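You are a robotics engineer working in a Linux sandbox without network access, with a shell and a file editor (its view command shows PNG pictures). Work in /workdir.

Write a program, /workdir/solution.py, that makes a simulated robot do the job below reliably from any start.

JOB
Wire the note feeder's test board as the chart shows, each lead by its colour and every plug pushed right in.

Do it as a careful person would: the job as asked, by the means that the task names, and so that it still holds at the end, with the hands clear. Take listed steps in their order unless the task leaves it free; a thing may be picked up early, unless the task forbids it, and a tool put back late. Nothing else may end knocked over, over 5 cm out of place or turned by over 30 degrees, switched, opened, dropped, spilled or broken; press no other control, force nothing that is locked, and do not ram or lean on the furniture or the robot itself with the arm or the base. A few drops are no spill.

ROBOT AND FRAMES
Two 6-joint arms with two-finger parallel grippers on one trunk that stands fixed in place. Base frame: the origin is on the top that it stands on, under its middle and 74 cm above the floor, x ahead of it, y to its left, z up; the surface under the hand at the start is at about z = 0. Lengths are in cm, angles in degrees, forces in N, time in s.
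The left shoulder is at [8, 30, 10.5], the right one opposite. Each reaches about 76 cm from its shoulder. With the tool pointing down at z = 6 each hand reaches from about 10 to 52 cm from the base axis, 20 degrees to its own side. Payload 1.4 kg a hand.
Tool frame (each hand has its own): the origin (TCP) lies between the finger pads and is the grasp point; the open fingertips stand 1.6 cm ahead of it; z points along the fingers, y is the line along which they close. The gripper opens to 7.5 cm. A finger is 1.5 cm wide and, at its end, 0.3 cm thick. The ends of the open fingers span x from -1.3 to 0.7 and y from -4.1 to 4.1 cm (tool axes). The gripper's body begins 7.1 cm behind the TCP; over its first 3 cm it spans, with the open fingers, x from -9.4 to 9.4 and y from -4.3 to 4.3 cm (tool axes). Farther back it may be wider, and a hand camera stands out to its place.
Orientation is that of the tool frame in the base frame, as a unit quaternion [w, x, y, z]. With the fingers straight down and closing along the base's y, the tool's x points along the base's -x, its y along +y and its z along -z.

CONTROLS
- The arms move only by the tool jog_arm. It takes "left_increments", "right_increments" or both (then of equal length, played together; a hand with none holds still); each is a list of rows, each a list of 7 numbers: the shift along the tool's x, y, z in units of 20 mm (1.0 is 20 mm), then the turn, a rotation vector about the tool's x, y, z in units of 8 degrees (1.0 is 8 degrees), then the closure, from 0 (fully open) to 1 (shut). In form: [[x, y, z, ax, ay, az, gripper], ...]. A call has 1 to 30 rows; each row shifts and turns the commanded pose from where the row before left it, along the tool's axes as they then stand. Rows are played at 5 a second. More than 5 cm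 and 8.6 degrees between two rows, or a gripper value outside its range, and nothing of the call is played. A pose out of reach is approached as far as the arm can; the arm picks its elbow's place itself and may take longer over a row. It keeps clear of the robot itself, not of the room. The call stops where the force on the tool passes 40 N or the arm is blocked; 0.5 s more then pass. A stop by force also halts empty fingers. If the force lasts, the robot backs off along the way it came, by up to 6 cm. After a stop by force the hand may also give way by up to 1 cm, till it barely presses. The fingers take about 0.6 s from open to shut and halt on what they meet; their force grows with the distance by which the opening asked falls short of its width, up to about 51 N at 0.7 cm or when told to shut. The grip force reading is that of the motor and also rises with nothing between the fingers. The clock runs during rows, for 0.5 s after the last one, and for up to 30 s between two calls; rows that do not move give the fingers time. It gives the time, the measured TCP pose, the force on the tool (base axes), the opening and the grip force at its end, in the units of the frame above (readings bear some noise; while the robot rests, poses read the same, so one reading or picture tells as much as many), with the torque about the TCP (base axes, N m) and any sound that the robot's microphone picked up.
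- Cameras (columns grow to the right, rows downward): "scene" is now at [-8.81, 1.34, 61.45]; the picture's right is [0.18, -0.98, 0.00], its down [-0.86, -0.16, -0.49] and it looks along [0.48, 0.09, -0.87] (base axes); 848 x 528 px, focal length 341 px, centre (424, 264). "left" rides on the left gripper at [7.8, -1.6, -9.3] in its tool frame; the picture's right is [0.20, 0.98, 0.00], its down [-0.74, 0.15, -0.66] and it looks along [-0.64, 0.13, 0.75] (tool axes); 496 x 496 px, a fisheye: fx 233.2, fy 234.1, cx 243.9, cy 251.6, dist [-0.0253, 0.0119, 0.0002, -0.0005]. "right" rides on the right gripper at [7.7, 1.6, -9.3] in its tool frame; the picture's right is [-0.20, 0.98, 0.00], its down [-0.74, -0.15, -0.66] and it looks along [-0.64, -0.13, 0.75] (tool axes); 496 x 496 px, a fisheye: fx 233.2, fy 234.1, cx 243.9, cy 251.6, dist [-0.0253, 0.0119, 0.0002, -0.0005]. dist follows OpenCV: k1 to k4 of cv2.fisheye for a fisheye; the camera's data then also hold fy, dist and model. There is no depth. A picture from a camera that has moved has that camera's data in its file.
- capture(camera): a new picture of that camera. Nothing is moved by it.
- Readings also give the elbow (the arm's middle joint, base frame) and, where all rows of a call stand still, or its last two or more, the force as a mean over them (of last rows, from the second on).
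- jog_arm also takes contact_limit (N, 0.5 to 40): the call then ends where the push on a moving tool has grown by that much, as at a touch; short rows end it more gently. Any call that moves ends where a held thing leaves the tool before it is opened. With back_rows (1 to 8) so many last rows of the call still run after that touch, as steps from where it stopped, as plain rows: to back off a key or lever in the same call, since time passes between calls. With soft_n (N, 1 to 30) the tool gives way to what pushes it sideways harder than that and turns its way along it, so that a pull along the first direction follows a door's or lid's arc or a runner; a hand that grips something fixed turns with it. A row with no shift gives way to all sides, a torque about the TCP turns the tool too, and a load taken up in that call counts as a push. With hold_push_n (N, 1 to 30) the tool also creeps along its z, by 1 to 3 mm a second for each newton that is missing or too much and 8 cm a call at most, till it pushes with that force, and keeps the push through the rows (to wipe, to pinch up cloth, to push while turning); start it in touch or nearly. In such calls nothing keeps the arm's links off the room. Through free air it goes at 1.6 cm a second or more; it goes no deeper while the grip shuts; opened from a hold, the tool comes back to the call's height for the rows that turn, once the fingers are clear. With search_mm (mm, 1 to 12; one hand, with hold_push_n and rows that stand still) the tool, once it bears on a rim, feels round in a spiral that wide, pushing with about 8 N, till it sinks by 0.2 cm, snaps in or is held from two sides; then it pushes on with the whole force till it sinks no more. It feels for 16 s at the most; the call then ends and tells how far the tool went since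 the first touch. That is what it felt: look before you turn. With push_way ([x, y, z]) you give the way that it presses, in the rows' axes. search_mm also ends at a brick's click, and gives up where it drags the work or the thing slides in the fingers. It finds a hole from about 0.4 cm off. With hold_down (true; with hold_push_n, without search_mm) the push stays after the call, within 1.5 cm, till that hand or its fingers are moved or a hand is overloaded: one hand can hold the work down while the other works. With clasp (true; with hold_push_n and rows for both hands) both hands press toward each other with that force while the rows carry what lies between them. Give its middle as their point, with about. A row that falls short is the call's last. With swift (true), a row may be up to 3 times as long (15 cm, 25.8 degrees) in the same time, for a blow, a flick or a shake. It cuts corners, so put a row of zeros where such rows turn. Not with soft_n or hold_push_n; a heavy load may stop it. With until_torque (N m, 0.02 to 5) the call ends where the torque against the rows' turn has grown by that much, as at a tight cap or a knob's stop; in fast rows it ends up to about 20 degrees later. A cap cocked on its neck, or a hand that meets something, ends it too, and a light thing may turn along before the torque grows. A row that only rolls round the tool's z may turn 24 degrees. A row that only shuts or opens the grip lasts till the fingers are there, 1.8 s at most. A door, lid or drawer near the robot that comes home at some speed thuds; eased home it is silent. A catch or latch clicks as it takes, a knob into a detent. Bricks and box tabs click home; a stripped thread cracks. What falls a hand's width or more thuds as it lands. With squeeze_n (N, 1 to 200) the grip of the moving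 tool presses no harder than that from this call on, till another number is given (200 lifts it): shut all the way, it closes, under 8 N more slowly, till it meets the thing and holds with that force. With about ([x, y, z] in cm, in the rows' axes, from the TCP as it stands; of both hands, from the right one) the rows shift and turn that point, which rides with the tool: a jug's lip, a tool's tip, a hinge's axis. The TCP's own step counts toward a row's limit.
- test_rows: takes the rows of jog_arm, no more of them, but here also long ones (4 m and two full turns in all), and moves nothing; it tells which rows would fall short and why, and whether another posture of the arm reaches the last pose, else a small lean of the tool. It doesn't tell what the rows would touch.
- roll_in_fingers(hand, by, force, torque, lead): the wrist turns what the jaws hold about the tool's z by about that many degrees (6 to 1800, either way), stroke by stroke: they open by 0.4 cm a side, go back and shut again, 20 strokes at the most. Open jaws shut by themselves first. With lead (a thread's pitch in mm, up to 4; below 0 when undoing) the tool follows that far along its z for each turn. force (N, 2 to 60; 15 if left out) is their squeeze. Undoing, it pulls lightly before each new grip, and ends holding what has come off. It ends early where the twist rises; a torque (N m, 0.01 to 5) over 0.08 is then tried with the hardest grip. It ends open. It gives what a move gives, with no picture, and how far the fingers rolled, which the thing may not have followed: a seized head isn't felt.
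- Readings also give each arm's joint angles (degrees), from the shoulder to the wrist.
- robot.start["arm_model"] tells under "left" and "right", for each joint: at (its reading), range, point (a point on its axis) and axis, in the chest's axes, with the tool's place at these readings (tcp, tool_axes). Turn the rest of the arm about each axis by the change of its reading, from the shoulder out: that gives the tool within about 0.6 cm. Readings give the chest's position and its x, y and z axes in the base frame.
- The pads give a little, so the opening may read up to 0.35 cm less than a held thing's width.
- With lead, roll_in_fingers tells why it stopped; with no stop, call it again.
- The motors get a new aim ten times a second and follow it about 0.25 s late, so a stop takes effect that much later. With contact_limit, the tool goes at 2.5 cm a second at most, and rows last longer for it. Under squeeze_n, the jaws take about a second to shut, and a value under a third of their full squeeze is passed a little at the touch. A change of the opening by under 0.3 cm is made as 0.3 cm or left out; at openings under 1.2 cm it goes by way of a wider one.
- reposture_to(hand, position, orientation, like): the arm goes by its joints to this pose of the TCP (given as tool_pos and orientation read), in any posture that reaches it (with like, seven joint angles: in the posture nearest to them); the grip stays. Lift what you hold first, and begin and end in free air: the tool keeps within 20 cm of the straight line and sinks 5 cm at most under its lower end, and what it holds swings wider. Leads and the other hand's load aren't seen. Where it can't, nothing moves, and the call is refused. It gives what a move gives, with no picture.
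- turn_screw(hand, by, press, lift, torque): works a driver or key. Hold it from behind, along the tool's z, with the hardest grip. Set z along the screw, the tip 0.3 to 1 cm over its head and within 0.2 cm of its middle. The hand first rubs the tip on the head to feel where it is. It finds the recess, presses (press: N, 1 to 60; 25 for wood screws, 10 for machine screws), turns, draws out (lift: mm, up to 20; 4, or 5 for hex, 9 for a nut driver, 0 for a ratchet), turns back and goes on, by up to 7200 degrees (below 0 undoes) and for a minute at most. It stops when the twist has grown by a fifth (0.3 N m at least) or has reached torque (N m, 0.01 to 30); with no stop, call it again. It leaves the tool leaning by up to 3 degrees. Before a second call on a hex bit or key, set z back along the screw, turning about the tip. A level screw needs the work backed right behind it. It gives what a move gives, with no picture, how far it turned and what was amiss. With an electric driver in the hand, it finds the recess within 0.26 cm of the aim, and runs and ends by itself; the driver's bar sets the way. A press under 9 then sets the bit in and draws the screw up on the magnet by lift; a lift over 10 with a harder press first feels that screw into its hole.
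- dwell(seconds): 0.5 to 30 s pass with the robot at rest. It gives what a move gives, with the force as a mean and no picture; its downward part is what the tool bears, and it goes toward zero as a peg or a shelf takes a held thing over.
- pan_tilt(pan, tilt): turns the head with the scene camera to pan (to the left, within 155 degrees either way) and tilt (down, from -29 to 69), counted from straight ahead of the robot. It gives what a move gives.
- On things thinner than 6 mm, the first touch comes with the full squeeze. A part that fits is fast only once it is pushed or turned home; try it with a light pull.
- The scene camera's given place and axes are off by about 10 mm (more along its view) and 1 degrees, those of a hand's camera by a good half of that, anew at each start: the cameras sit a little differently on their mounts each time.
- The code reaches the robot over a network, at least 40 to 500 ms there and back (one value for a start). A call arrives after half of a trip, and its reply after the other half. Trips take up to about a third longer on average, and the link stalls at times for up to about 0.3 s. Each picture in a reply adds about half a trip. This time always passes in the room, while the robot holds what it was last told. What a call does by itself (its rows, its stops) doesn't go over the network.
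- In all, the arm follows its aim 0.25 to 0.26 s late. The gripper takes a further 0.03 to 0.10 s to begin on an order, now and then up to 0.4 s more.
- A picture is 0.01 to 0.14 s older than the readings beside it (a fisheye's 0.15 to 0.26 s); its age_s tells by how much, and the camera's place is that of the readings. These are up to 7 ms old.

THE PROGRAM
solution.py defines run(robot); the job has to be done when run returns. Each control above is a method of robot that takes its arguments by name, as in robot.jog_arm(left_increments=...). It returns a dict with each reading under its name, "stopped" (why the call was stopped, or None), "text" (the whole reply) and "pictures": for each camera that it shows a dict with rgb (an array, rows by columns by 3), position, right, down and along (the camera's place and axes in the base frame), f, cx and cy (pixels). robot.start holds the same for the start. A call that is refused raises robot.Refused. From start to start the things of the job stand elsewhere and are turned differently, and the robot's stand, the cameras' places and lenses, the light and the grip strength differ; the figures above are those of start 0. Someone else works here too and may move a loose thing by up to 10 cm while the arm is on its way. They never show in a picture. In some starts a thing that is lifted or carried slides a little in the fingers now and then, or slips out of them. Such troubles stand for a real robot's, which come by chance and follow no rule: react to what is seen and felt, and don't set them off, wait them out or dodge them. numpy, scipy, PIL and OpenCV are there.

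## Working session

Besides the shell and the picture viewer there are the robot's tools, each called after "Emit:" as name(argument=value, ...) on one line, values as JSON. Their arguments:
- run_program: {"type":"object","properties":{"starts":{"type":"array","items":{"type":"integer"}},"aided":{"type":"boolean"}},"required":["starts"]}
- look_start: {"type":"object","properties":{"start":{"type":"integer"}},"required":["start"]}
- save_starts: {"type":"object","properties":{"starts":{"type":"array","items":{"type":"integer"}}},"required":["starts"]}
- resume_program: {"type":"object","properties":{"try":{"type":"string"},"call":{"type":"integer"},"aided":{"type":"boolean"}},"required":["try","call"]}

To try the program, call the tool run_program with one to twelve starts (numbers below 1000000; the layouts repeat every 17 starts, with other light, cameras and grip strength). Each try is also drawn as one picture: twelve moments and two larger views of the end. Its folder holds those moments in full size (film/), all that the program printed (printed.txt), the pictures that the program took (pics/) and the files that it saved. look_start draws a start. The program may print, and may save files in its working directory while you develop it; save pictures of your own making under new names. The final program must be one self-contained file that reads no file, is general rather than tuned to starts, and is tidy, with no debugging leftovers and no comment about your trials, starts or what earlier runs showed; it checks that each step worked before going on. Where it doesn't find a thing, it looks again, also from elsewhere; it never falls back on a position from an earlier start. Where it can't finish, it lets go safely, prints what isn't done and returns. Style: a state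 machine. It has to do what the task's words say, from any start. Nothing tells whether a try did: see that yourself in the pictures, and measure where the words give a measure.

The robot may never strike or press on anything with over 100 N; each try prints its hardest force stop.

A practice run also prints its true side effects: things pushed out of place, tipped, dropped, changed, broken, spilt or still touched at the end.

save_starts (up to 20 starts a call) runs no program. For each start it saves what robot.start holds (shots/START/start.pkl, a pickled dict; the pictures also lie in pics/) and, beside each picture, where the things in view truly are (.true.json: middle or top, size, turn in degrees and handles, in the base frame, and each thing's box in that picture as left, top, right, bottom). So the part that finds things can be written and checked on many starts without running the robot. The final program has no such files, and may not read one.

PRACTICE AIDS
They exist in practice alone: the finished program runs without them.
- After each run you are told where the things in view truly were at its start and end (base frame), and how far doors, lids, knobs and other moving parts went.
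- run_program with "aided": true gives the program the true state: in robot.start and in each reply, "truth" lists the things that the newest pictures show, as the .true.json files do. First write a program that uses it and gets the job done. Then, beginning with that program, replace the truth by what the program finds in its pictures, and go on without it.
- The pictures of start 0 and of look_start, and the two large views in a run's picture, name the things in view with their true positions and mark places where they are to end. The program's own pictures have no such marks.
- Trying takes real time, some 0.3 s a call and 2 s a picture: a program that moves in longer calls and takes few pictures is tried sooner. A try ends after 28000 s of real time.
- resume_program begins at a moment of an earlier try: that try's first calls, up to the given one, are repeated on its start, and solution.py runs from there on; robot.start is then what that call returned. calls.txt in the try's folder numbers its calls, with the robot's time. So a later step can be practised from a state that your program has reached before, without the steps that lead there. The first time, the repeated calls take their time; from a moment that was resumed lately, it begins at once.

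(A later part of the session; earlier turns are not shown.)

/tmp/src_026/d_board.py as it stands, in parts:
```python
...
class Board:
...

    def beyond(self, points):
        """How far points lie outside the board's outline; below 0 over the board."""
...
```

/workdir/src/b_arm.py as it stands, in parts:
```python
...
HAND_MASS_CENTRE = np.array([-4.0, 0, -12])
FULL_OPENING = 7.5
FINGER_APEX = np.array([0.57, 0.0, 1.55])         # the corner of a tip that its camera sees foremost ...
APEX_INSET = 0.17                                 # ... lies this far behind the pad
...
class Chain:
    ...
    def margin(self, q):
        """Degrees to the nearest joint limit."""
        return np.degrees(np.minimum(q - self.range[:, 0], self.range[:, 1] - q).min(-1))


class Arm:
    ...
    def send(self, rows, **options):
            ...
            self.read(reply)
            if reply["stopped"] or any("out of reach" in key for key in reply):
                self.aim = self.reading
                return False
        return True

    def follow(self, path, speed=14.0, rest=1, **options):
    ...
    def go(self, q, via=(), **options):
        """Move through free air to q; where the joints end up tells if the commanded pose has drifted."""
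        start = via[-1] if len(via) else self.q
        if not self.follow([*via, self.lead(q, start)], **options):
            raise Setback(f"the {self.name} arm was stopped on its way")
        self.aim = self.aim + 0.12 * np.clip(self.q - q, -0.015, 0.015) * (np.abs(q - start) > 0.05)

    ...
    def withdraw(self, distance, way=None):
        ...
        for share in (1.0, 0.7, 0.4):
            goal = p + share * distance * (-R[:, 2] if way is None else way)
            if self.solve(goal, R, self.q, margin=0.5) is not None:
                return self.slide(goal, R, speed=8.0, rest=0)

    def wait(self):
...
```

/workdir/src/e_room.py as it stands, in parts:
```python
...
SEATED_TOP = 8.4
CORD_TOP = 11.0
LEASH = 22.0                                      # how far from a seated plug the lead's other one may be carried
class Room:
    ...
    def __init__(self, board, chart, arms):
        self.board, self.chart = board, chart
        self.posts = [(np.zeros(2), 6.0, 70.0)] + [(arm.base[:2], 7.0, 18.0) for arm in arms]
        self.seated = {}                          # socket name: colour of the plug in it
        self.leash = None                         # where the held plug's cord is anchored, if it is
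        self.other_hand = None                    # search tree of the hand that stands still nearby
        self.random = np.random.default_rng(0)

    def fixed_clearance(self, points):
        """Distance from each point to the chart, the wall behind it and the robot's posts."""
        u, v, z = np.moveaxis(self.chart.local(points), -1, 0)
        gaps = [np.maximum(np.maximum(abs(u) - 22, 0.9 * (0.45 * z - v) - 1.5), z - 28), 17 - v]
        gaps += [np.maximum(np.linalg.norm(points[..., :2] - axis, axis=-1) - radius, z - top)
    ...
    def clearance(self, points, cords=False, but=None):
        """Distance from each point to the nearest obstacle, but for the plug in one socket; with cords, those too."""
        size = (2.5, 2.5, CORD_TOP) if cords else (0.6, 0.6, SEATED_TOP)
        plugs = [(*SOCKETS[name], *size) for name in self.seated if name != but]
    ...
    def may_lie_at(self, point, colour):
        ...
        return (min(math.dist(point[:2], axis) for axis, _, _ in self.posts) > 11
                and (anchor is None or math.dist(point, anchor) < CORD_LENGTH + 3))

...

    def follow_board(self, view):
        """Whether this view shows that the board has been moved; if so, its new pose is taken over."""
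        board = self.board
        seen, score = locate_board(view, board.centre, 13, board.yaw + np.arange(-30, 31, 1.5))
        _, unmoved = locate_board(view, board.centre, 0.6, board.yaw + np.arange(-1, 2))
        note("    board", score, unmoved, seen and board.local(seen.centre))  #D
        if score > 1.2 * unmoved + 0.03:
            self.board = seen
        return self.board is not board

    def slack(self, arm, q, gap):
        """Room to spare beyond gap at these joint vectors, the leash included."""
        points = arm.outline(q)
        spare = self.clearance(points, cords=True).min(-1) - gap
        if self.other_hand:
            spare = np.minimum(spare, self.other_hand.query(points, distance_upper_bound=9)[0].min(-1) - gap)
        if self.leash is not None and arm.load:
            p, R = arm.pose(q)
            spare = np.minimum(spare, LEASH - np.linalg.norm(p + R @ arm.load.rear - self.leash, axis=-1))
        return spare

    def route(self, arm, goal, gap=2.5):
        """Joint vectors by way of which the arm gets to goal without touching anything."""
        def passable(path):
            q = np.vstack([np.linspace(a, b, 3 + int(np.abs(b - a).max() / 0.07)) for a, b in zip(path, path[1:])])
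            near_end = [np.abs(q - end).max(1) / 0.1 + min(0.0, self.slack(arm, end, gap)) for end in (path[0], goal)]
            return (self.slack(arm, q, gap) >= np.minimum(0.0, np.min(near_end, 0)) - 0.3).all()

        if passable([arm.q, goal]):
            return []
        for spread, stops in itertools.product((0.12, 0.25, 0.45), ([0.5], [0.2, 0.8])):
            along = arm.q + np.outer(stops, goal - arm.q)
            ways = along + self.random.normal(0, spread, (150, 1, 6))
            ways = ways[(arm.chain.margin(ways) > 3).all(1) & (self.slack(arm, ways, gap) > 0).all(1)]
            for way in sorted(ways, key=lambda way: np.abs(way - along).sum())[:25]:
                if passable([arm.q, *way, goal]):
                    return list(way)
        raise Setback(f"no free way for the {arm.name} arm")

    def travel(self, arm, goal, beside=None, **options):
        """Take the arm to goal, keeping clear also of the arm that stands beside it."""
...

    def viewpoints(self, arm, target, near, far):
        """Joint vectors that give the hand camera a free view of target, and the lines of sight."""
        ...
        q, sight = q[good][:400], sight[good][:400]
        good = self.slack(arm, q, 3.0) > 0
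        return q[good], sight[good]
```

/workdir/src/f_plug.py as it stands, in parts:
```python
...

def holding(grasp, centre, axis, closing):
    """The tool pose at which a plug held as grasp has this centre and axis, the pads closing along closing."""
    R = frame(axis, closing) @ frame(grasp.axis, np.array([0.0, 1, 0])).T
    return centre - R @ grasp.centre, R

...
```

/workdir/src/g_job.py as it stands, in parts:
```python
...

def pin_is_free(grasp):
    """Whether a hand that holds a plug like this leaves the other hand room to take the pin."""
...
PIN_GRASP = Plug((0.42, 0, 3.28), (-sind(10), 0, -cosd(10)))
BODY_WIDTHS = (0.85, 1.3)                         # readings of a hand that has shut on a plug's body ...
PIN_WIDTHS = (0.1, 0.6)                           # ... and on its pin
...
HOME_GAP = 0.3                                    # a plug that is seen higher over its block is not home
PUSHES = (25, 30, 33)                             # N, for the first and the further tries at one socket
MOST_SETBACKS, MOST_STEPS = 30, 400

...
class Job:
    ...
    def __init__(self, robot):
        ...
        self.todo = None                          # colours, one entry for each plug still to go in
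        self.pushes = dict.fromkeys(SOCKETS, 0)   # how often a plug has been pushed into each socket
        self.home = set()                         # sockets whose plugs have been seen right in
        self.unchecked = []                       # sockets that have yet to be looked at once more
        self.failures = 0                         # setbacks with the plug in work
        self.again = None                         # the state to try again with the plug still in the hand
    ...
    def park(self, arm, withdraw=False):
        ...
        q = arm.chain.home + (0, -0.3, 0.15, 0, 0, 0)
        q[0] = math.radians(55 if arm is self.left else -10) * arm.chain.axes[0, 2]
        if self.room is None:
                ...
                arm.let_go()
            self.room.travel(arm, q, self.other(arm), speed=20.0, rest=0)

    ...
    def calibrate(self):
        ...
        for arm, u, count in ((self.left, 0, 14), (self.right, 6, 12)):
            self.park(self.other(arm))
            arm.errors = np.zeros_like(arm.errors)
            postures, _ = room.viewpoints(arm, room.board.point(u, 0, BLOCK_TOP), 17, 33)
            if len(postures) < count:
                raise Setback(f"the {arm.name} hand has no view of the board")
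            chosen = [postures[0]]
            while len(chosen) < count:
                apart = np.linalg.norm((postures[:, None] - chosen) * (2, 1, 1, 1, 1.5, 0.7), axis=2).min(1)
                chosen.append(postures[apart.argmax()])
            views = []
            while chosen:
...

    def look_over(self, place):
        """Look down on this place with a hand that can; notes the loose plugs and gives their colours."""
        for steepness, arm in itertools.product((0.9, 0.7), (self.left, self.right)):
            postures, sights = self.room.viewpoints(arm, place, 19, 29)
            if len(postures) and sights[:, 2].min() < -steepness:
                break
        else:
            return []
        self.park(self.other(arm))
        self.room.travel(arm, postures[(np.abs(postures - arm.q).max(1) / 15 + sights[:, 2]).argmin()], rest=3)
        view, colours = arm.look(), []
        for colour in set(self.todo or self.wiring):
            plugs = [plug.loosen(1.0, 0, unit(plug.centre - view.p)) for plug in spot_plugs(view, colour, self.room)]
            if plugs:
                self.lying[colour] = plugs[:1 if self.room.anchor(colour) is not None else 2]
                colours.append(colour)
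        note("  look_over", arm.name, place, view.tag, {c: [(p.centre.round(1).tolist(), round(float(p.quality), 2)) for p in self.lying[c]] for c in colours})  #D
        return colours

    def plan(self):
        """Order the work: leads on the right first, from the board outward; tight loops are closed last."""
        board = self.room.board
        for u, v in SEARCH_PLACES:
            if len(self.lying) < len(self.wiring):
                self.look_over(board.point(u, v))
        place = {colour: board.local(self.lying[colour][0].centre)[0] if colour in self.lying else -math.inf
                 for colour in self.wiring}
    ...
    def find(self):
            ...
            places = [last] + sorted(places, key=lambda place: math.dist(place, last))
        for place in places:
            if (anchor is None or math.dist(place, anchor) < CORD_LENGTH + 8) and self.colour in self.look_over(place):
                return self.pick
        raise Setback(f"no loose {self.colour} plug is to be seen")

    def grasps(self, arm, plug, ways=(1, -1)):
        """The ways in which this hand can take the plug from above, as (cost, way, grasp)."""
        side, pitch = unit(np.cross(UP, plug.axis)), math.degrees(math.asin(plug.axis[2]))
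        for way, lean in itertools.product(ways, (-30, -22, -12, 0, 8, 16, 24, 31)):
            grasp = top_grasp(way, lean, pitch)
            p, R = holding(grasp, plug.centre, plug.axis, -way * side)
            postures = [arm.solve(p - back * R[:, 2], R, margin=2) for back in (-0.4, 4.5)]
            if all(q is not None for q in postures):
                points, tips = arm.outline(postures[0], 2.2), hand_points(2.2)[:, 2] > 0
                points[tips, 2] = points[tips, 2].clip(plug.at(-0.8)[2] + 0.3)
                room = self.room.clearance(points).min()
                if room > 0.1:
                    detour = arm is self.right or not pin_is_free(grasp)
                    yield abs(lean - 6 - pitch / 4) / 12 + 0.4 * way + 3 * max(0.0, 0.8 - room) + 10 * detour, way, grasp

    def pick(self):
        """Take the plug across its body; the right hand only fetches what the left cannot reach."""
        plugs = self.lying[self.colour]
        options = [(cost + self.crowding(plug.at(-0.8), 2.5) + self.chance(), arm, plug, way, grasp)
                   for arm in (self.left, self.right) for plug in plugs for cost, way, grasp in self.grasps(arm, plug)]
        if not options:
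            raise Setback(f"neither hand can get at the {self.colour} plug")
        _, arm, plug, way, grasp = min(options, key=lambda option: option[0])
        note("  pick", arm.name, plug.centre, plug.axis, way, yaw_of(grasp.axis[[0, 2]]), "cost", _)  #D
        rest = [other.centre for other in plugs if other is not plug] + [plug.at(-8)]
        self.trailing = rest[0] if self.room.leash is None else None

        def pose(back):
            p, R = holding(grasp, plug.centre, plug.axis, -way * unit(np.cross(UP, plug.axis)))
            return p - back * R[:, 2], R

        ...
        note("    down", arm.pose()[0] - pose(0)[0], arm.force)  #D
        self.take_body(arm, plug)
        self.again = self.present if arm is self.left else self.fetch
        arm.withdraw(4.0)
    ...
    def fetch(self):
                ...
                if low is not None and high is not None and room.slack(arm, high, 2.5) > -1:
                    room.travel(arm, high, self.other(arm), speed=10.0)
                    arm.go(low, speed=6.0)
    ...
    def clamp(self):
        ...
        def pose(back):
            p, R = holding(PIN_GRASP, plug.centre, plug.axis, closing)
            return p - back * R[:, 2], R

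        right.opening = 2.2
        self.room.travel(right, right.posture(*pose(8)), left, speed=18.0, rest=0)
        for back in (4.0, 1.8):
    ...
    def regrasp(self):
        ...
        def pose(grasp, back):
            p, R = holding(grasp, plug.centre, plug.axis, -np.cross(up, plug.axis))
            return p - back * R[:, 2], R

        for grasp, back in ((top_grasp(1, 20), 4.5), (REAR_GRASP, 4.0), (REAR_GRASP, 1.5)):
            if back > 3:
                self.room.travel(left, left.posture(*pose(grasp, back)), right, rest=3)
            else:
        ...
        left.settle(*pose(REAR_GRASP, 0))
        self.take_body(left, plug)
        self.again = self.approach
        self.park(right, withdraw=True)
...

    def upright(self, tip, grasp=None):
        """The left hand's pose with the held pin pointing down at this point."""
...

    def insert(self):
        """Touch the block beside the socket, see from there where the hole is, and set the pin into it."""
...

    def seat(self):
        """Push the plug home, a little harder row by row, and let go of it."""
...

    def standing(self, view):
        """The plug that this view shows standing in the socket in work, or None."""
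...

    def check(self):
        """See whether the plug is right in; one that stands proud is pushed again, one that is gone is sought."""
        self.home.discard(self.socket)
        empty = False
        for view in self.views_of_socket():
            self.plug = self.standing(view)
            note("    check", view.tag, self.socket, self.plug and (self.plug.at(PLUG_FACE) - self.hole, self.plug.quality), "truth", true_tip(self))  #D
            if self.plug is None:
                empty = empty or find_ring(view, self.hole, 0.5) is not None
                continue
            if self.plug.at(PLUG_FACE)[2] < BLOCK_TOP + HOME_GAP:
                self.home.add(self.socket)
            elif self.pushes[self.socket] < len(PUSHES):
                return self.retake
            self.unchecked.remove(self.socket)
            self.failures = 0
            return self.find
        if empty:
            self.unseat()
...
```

```bash
cd /workdir && python3 - <<'E'
def edit(p,*pairs):
    s=open(p).read()
    for a,b in pairs:
        if isinstance(a,tuple):
            i=s.index(a[0]); j=s.index(a[1],i); s=s[:i]+b+s[j:]
        else:
            assert s.count(a)==1,(p,a,s.count(a)); s=s.replace(a,b)
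    open(p,'w').write(s)
open('dev/edit.py','w').write('''def edit(p,*pairs):
    p='/workdir/src/'+p; s=open(p).read()
    for a,b in pairs:
        if isinstance(a,tuple):
            i=s.index(a[0]); j=s.index(a[1],i); s=s[:i]+b+s[j:]
        else:
            assert s.count(a)==1,(p,a,s.count(a)); s=s.replace(a,b)
    open(p,'w').write(s)
''')
edit('src/b_arm.py',
('''FULL_OPENING = 7.5
''','''WALL = -40.0                                      # y that nothing may pass: a wall stands beside the right arm
FULL_OPENING = 7.5
'''),
('''        """Degrees to the nearest joint limit."""
        return np.degrees(np.minimum(q - self.range[:, 0], self.range[:, 1] - q).min(-1))
''','''        """Degrees to the nearest joint limit, or about as many till the elbow comes near the wall."""
        to_wall = 4 * (self.links(q)[2][..., 2, 1] - 4 - WALL)
        return np.minimum(np.degrees(np.minimum(q - self.range[:, 0], self.range[:, 1] - q).min(-1)), to_wall)
'''),
('''            if reply["stopped"] or any("out of reach" in key for key in reply):
                self.aim = self.reading
                return False
''','''            if reply["stopped"] or any("out of reach" in key for key in reply):
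                if reply["stopped"] or np.linalg.norm(self.force) < 10:
                    self.aim = self.reading
                return False
'''),
('''        start = via[-1] if len(via) else self.q
        if not self.follow([*via, self.lead(q, start)], **options):
            raise Setback(f"the {self.name} arm was stopped on its way")
''','''        origin, start = self.q, via[-1] if len(via) else self.q
        if not self.follow([*via, self.lead(q, start)], **options):
            self.follow([self.q + (origin - self.q) * min(1.0, 0.15 / (np.abs(origin - self.q).max() + 1e-6))], speed=6.0)
            raise Setback(f"the {self.name} arm was stopped on its way")
'''),
('''            goal = p + share * distance * (-R[:, 2] if way is None else way)
            if self.solve(goal, R, self.q, margin=0.5) is not None:
                return self.slide(goal, R, speed=8.0, rest=0)
''','''            goal = self.solve(p + share * distance * (-R[:, 2] if way is None else way), R, self.q, margin=0.5)
            if goal is not None:
                self.follow([self.lead(goal, self.q)], speed=8.0, rest=0)
                return
'''))
edit('src/e_room.py',
('CORD_TOP = 11.0','CORD_TOP = 13.0'),
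('''        self.board, self.chart = board, chart
        self.posts = [(np.zeros(2), 6.0, 70.0)] + [(arm.base[:2], 7.0, 18.0) for arm in arms]
''','''        self.board, self.chart, self.arms = board, chart, arms
        self.posts = [(np.zeros(2), 6.0, 70.0)] + [(arm.base[:2], 7.0, 21.0) for arm in arms]
'''),
('''        self.other_hand = None                    # search tree of the hand that stands still nearby
''',''),
('''to the chart, the wall behind it and the robot's posts''','''to the chart, the walls and the robot's posts'''),
(''', z - 28), 17 - v]''',''', z - 28), 17 - v, points[..., 1] - WALL]'''),
('(2.5, 2.5, CORD_TOP)','(3, 3, CORD_TOP)'),
('''                and (anchor is None or math.dist(point, anchor) < CORD_LENGTH + 3))''','''                and (anchor is None or 2.5 < math.dist(point[:2], anchor[:2]) < CORD_LENGTH + 2))'''),
(('    def follow_board','    def viewpoints'),'''    def follow_board(self, view):
        """Whether this view shows that the board has been moved; if so, its new pose is taken over."""
        board = self.board
        seen, score = locate_board(view, board.centre, 13, board.yaw + np.arange(-30, 31, 1.5))
        _, unmoved = locate_board(view, board.centre, 0.6, board.yaw + np.arange(-1, 2))
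        note("    board", score, unmoved, seen and board.local(seen.centre))  #D
        if score > max(0.35, 1.2 * unmoved + 0.03):
            self.board = seen.fitted(view, find_rings(view, seen, 0.9, set(SOCKETS) - set(self.seated)))
        return self.board is not board

    def cord_slack(self, arm, q):
        """By how much the held plug's cord is neither taut nor wound round the fingers at these joint vectors.

        From a plug that is held from behind, the cord leaves between the fingers on the side away from the camera.
        """
        if self.leash is None or arm.load is None:
            return np.full(q.shape[:-1], math.inf)
        p, R = arm.pose(q)
        anchor = np.einsum("...i,...ij->...j", self.leash - p, R) - arm.load.rear
        unwound = np.abs(anchor[..., 1]) - anchor @ np.cross((0, 1, 0), arm.load.axis) - 1
        return np.minimum(LEASH - np.linalg.norm(anchor, axis=-1), unwound if arm.load.axis[2] > 0.7 else math.inf)

    def slack(self, arm, q, gap, other_hand=None):
        """Room to spare beyond gap at these joint vectors; other_hand is a search tree of its outline."""
        points = arm.outline(q)
        spare = self.clearance(points, cords=True).min(-1)
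        if other_hand:
            spare = np.minimum(spare, other_hand.query(points, distance_upper_bound=9)[0].min(-1))
        return np.minimum(spare - gap, self.cord_slack(arm, q))

    def route(self, arm, goal, gap=2.5):
        """Joint vectors by way of which the arm gets to goal without touching anything."""
        other = next(other for other in self.arms if other is not arm)
        slack = functools.partial(self.slack, arm, gap=gap, other_hand=cKDTree(other.outline()))
        ends = [(end, min(0.0, slack(end))) for end in (arm.q, goal)]

        def passable(path):
            q = np.vstack([np.linspace(a, b, 3 + int(np.abs(b - a).max() / 0.05)) for a, b in zip(path, path[1:])])
            near_end = np.min([np.abs(q - end).max(1) / 0.1 + lack for end, lack in ends], 0)
            return (slack(q) >= np.minimum(0.0, near_end) - 0.3).all() and (self.cord_slack(arm, q) > least_cord).all()

        least_cord = min(0.0, *(self.cord_slack(arm, end) for end, _ in ends)) - 0.3
        if passable([arm.q, goal]):
            return []
        for spread, stops in itertools.product((0.12, 0.25, 0.45), ([0.5], [0.2, 0.8], [0.3], [0.7])):
            along = arm.q + np.outer(stops, goal - arm.q)
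            ways = along + self.random.normal(0, spread, (150, 1, 6))
            ways = ways[(arm.chain.margin(ways) > 3).all(1) & (slack(ways) > 0).all(1)]
            for way in sorted(ways, key=lambda way: np.abs(way - along).sum())[:25]:
                if passable([arm.q, *way, goal]):
                    return list(way)
        raise Setback(f"no free way for the {arm.name} arm")

    def travel(self, arm, goal, **options):
        arm.go(goal, self.route(arm, goal), **options)

'''),
('''        good = self.slack(arm, q, 3.0) > 0
''','''        good = (self.slack(arm, q, 2.5) > 0) & (arm.chain.margin(q) > 3)
'''))
edit('src/d_board.py',
('''    def beyond(self, points):''','''    def fitted(self, view, rings):
        """This pose set right by the socket rings that the view shows at these pixels."""
        def misses(change):
            board = Board(*(np.r_[self.centre[:2], self.yaw] + change))
            return np.concatenate([change / 8] + [board.socket(name) - view.hit(rings[name], BLOCK_TOP) for name in rings])

        return Board(*(np.r_[self.centre[:2], self.yaw] + least_squares(misses, np.zeros(3)).x))

    def beyond(self, points):'''))
edit('src/g_job.py',
('''PUSHES = (25, 30, 33)                             # N, for the first and the further tries at one socket
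''','''FIRM_PUSH = 30                                    # N
'''),
('''        self.pushes = dict.fromkeys(SOCKETS, 0)   # how often a plug has been pushed into each socket
''','''        self.retakes = dict.fromkeys(SOCKETS, 0)  # how often the plug in each socket was taken hold of again
'''),
('''        self.unchecked = []                       # sockets that have yet to be looked at once more
''','''        self.unchecked = list(SOCKETS)            # sockets that have yet to be looked at when all is in
'''),
('''55 if arm is self.left else -10''','''55 if arm is self.left else 0'''),
('''self.room.travel(arm, q, self.other(arm), speed=20.0, rest=0)''','''self.room.travel(arm, q, speed=20.0, rest=0)'''),
('''room.travel(arm, high, self.other(arm), speed=10.0)''','''room.travel(arm, high, speed=10.0)'''),
('''right.posture(*pose(8)), left, speed''','''right.posture(*pose(8)), speed'''),
('''left.posture(*pose(grasp, back)), right, rest=3)''','''left.posture(*pose(grasp, back)), rest=3)'''),
(('    def look_over','    def plan'),'''    def look_over(self, place):
        """Look down on this place from a new viewpoint, with a hand that can; gives the loose plugs by colour."""
        room = self.room
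        for steepness, arm in itertools.product((0.9, 0.7), (self.left, self.right)):
            postures, sights = room.viewpoints(arm, place, 19, 29)
            good = np.linalg.norm(arm.camera_pose(postures)[0] - arm.camera_pose(arm.q)[0], axis=1) > 6
            if (good & (sights[:, 2] < -steepness)).any():
                break
        else:
            return {}
        self.park(self.other(arm))
        room.travel(arm, postures[(np.abs(postures - arm.q).max(1) / 15 + sights[:, 2] - good).argmin()], rest=3)
        view, found = arm.look(), {}
        room.follow_board(view)
        for colour in set(self.todo or self.wiring):
            plugs = [plug.loosen(1.0, 0, unit(plug.centre - view.p)) for plug in spot_plugs(view, colour, room)]
            if plugs:
                found[colour] = plugs
        note("  look_over", arm.name, place, view.tag, {c: [(p.centre.round(1).tolist(), round(float(p.quality), 2)) for p in found[c]] for c in found})  #D
        return found

'''),
('''                self.look_over(board.point(u, v))
''','''                self.lying = self.look_over(board.point(u, v)) | self.lying
'''),
(('''        for place in places:
            if (anchor is None''','    def pick'),'''        for place in places:
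            if anchor is None or math.dist(place, anchor) < CORD_LENGTH + 8:
                if self.confirm(self.look_over(place).get(self.colour)):
                    return self.pick
        raise Setback(f"no loose {self.colour} plug is to be seen")

    def confirm(self, plugs):
        """Whether some of these plugs are seen alike from another viewpoint too, which a cord in the air is not."""
        for _ in range(3):
            if not plugs:
                break
            alike = [plug for plug in plugs for old in self.lying.get(self.colour, [])
                     if math.dist(plug.centre, old.centre) < 1.6 and plug.axis @ old.axis > 0.7]
            self.lying[self.colour] = alike[:2 if self.room.leash is None else 1] or plugs
            if alike:
                return True
            plugs = self.look_over(plugs[0].centre).get(self.colour)
        return False

    def grasps(self, arm, plug, ways=(1, -1), rolls=(0, -22, 22)):
        """The ways in which this hand can take the plug from above, as (cost, way, roll, grasp)."""
        pitch = math.degrees(math.asin(plug.axis[2]))
        for way, roll, lean in itertools.product(ways, rolls, (-30, -22, -12, 0, 8, 16, 24, 31)):
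            grasp = top_grasp(way, lean, pitch)
            postures = [arm.solve(*from_above(plug, way, roll, grasp, back), margin=2) for back in (-0.4, 4.5)]
            if all(q is not None for q in postures):
                points, tips = arm.outline(postures[0], PICK_OPENING), hand_points(PICK_OPENING)[:, 2] > 0
                points[tips, 2] = points[tips, 2].clip(plug.at(-0.8)[2] + 0.3)
                room = self.room.clearance(points).min()
                if room > -0.4:
                    detour = arm is self.right or not pin_is_free(grasp)
                    awkward = abs(lean - 6 - pitch / 4) / 12 + 0.4 * way + abs(roll) / 15
                    yield awkward + 5 * max(0.0, 0.7 - room) + 10 * detour, way, roll, grasp

'''),
(('''        options = [(cost + self.crowding''','''        note("  pick"'''),'''        options = [(cost + self.crowding(plug.at(-0.8), 2.5) + self.chance(), arm, plug, *how)
                   for arm in (self.left, self.right) for plug in plugs for cost, *how in self.grasps(arm, plug)]
        if not options:
            raise Setback(f"neither hand can get at the {self.colour} plug")
        _, arm, plug, way, roll, grasp = min(options, key=lambda option: option[0])
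'''),
('way, yaw_of(grasp.axis[[0, 2]]), "cost"','way, roll, yaw_of(grasp.axis[[0, 2]]), "cost"'),
(('''
        def pose(back):
            p, R = holding(grasp, plug.centre, plug.axis, -way''','''        self.take_body(arm, plug)
        self.again = self.present'''),'''        self.park(self.other(arm))
        arm.opening = PICK_OPENING
        self.room.travel(arm, arm.posture(*from_above(plug, way, roll, grasp, 4.5)), rest=3)
        for back in (1.8, 0.9):
            plug = self.room.rest_on_ground(self.sight(arm, plug.loosen(0.25, 4)))
            grasp = min(self.grasps(arm, plug, [way], [roll]), key=lambda option: option[0], default=[grasp])[-1]
            arm.settle(*from_above(plug, way, roll, grasp, back), within=0.2)
        arm.slide(*from_above(plug, way, roll, grasp, -0.3))
        note("    down", arm.pose()[0] - from_above(plug, way, roll, grasp, 0)[0], arm.force)  #D
'''),
('''def pin_is_free(grasp):''','''def from_above(plug, way, roll, grasp, back):
    """The tool pose so far back from this grasp of a lying plug, rolled about the plug by so many degrees."""
    closing = turn(plug.axis * math.radians(roll)) @ unit(np.cross(plug.axis, way * UP))
    return holding(grasp, plug.centre, plug.axis, closing, back)


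def pin_is_free(grasp):'''),
('''BODY_WIDTHS = ''','''PICK_OPENING = 2.1
BODY_WIDTHS = '''),
('''            p, R = holding(PIN_GRASP, plug.centre, plug.axis, closing)
            return p - back * R[:, 2], R
''','''            return holding(PIN_GRASP, plug.centre, plug.axis, closing, back)
'''),
('''            p, R = holding(grasp, plug.centre, plug.axis, -np.cross(up, plug.axis))
            return p - back * R[:, 2], R
''','''            return holding(grasp, plug.centre, plug.axis, -np.cross(up, plug.axis), back)
'''),
(('    def upright','    def insert'),'''    def upright(self, tip, grasp=None, back=0.0):
        """The left hand's pose with the held pin pointing down at this point."""
        return holding(grasp or self.left.load, tip + PLUG_TIP * UP, -UP, self.closing, back)

    def choose_side(self, hole, grasp):
        """Choose from which side the left hand works at this socket: with room for it, and a view of the hole."""
        room, left, options = self.room, self.left, []
        far_end = next((point for point in (room.leash, self.trailing) if point is not None), hole)
        cord = at_height(far_end - hole, 0) / max(1.0, math.dist(far_end, hole))
        for yaw in range(0, 360, 10):
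            self.closing = np.cross(heading(yaw), UP)
            deep = left.solve(*self.upright(hole - PIN_LENGTH * UP, grasp), margin=12)
            high = left.solve(*self.upright(hole + 4 * UP, grasp), margin=3)
            if deep is not None and high is not None and room.cord_slack(left, high) > 0:
                p, R = left.pose(deep)
                points = p + hand_points(2.4) @ R.T
                gap = min(room.clearance(points, but=self.socket).min(), (room.fixed_clearance(points).min() - 2) / 3)
                sight = np.linspace(hole, left.camera_pose(deep)[0] + PIN_LENGTH * UP, 20)[3:]
                score = (min(gap, 1.0) + 3 * min(room.clearance(sight, but=self.socket).min(), 1.0)
                         + 0.3 * min(room.cord_slack(left, np.linspace(left.q, high, 20)).min(), 0.0)
                         - 0.5 * heading(yaw) @ cord + min(left.chain.margin(deep), 30) / 40 + 0.6 * self.chance())
                if gap > 0.3:
                    options.append((score, self.closing))
        if not options:
            raise Setback(f"the left hand cannot get at socket {self.socket}")
        self.closing = max(options, key=lambda option: option[0])[1]

    def approach(self):
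        """Bring the pin over its socket, coming in low so that a loose end stays out on the table."""
        room, left = self.room, self.left
        free = [name for name in self.wiring[self.colour] if name not in room.seated]
        self.socket = max(free, key=lambda name: (SOCKETS[name][0], VORDER * SOCKETS[name][1]))
        hole, side = room.board.socket(self.socket), np.sign(SOCKETS[self.socket][0])
        self.bring_trailing_end(side)
        self.choose_side(hole, left.load)
        if self.trailing is not None and math.dist(left.pose()[0], hole) > 12:
            entry = left.solve(*self.upright(room.board.point(side * 20, SOCKETS[self.socket][1], BLOCK_TOP + 4)))
            if entry is not None:
                room.travel(left, entry, speed=10.0, rest=0)
        note("  approach", yaw_of(np.cross(UP, self.closing)) - room.board.yaw, np.degrees(left.posture(*self.upright(hole + 4 * UP))))  #D
        room.travel(left, left.posture(*self.upright(hole + 4 * UP)), speed=10.0, rest=3)
        return self.insert

'''),
('''MOST_SETBACKS, MOST''','''VORDER = 1
MOST_SETBACKS, MOST'''),
(('    def seat(self)','    def standing'),'''    def push(self):
        """Push the held plug down, a little harder row by row, and ease off; gives how far it went."""
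        left = self.left
        start = left.place(left.load.tip)
        hole = at_height(start, BLOCK_TOP)
        mouth = left.need(*self.upright(hole))
        for force in range(6, 46, 4):
            depth = min(BLOCK_TOP - left.place(left.load.tip)[2] + 0.3, PIN_LENGTH + 0.1)
            q = left.need(*self.upright(hole - depth * UP))
            moved = left.follow([left.lead(q, mouth) + left.give(q, -force * UP)], speed=3.0)
            note("    push", force, moved, left.place(left.load.tip) - hole, left.force)  #D
            if not moved or left.force[2] > FIRM_PUSH:
                break
        left.follow([left.reading], speed=3.0, rest=2)
        note("    eased", left.place(left.load.tip) - hole, left.force, "advance", start[2] - left.place(left.load.tip)[2])  #D
        return start[2] - left.place(left.load.tip)[2]

    def seat(self):
        """Push the plug home, letting it right itself between pushes, till it goes no farther."""
        left = self.left
        self.push()
        self.room.seated[self.socket] = self.todo.pop(0)
        if self.trailing is not None:
            self.lying[self.colour] = [Plug(self.hole + 21 * unit(self.trailing - self.hole), UP)]
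        for _ in range(3):
            plug = Plug(left.place(left.load.centre), -UP)
            left.grip(1.8)
            left.look()  #D
            note("    truth", true_tip(self))  #D
            self.take_body(left, plug)
            if self.push() < 0.1:
                break
        left.let_go()
        return self.check

    def unseat(self):
        """Put the socket in work back on the list."""
        self.todo.insert(0, self.room.seated.pop(self.socket))
        self.home.discard(self.socket)
        self.lying[self.colour] = [Plug(self.hole, UP)]
        self.room.leash = self.room.anchor(self.colour)

'''),
(('    def check(self)','    def retake'),'''    def check(self):
        """See whether the plug is right in; one that stands proud is pushed again, one that is gone is sought."""
        gaps = []
        for view in self.views_of_socket():
            plug = self.standing(view)
            note("    check", view.tag, self.socket, plug and (plug.at(PLUG_FACE) - self.hole, plug.quality), "truth", true_tip(self))  #D
            if plug:
                self.plug = plug
                gaps.append(plug.at(PLUG_FACE)[2] - BLOCK_TOP)
                if np.mean(gaps) < HOME_GAP:
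                    self.home.add(self.socket)
                    self.failures = 0
                    return self.find
            elif self.room.follow_board(view):
                self.hole = self.room.board.socket(self.socket)
                return self.check
            elif find_ring(view, self.hole, 0.5) is not None:
                self.unseat()
                raise Setback(f"socket {self.socket} is empty")
        if not gaps:
            raise Setback(f"the plug in socket {self.socket} is not seen")
        self.home.discard(self.socket)
        self.retakes[self.socket] += 1
        return self.retake if self.retakes[self.socket] < 3 else self.find

'''),
(('''
        def pose(back):
            p, R = self.upright(plug.tip''','''        self.take_body(left, plug)
        self.unseat()'''),'''        left.opening = 2.4
        self.room.travel(left, left.posture(*self.upright(plug.tip, REAR_GRASP, 4.0)), rest=3)
        for back in (1.5, 0.0):
            plug = self.sight(left, plug.loosen(0.08, 1))
            left.settle(*self.upright(plug.tip, REAR_GRASP, back), within=0.12)
'''),
('''look once more at each of the earlier plugs''','''look once more at each plug'''),
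('''        self.unchecked.append(self.unchecked.pop(0))
        self.socket = self.unchecked[-1]
''','''        self.socket = self.unchecked.pop()
'''))
edit('src/f_plug.py',
('''def holding(grasp, centre, axis, closing):
    """The tool pose at which a plug held as grasp has this centre and axis, the pads closing along closing."""''','''def holding(grasp, centre, axis, closing, back=0.0):
    """The tool pose so far back from holding a plug as grasp at this centre and axis, with the pads closing that way."""'''),
('return centre - R @ grasp.centre, R','return centre - R @ grasp.centre - back * R[:, 2], R'))
E
bash dev/build.sh; cat dev/t12.py | head -30
```

```text
exec(open('/workdir/dev/off.py').read()); exec(open('/workdir/dev/cal.py').read())
import time
for s in (0,2,8):
    A,V,log,B=calibrated(f'019_start{s}'); J=Job(Fake(log[0][2])); J.left,J.right=A['left'],A['right']; J.room=room=Room(B,read_chart(V[0])[1],A.values()); J.wiring=read_chart(V[0])[0]
    room.travel=lambda arm,q,**k:print('   travel',np.degrees(q).round())
    J.colour='red'
    for leash in (None,'BUTTON IN','MOTOR -','SWITCH IN','BATTERY +'):
      for way in (-1,1):
        J.left.load=top_grasp(way,0); room.seated={leash:'red'} if leash else {}
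        if leash in('SWITCH IN','BATTERY +'): room.seated.update({n:'x' for n in SOCKETS if abs(SOCKETS[n][0])==7})
        room.leash=leash and (at_height(B.socket(leash), SEATED_TOP + 1), CORD_LENGTH - 6.5)
        t=time.time()
        try: J.present(); print(s,leash,way,B.local(J.station[0]),round(yaw_of(J.station[1])),J.station[2],round(time.time()-t,1),np.degrees(J.right.solve(*J.handover_poses(*J.station)[2])).round())
        except Setback as e: print(s,leash,way,e,time.time()-t)
```

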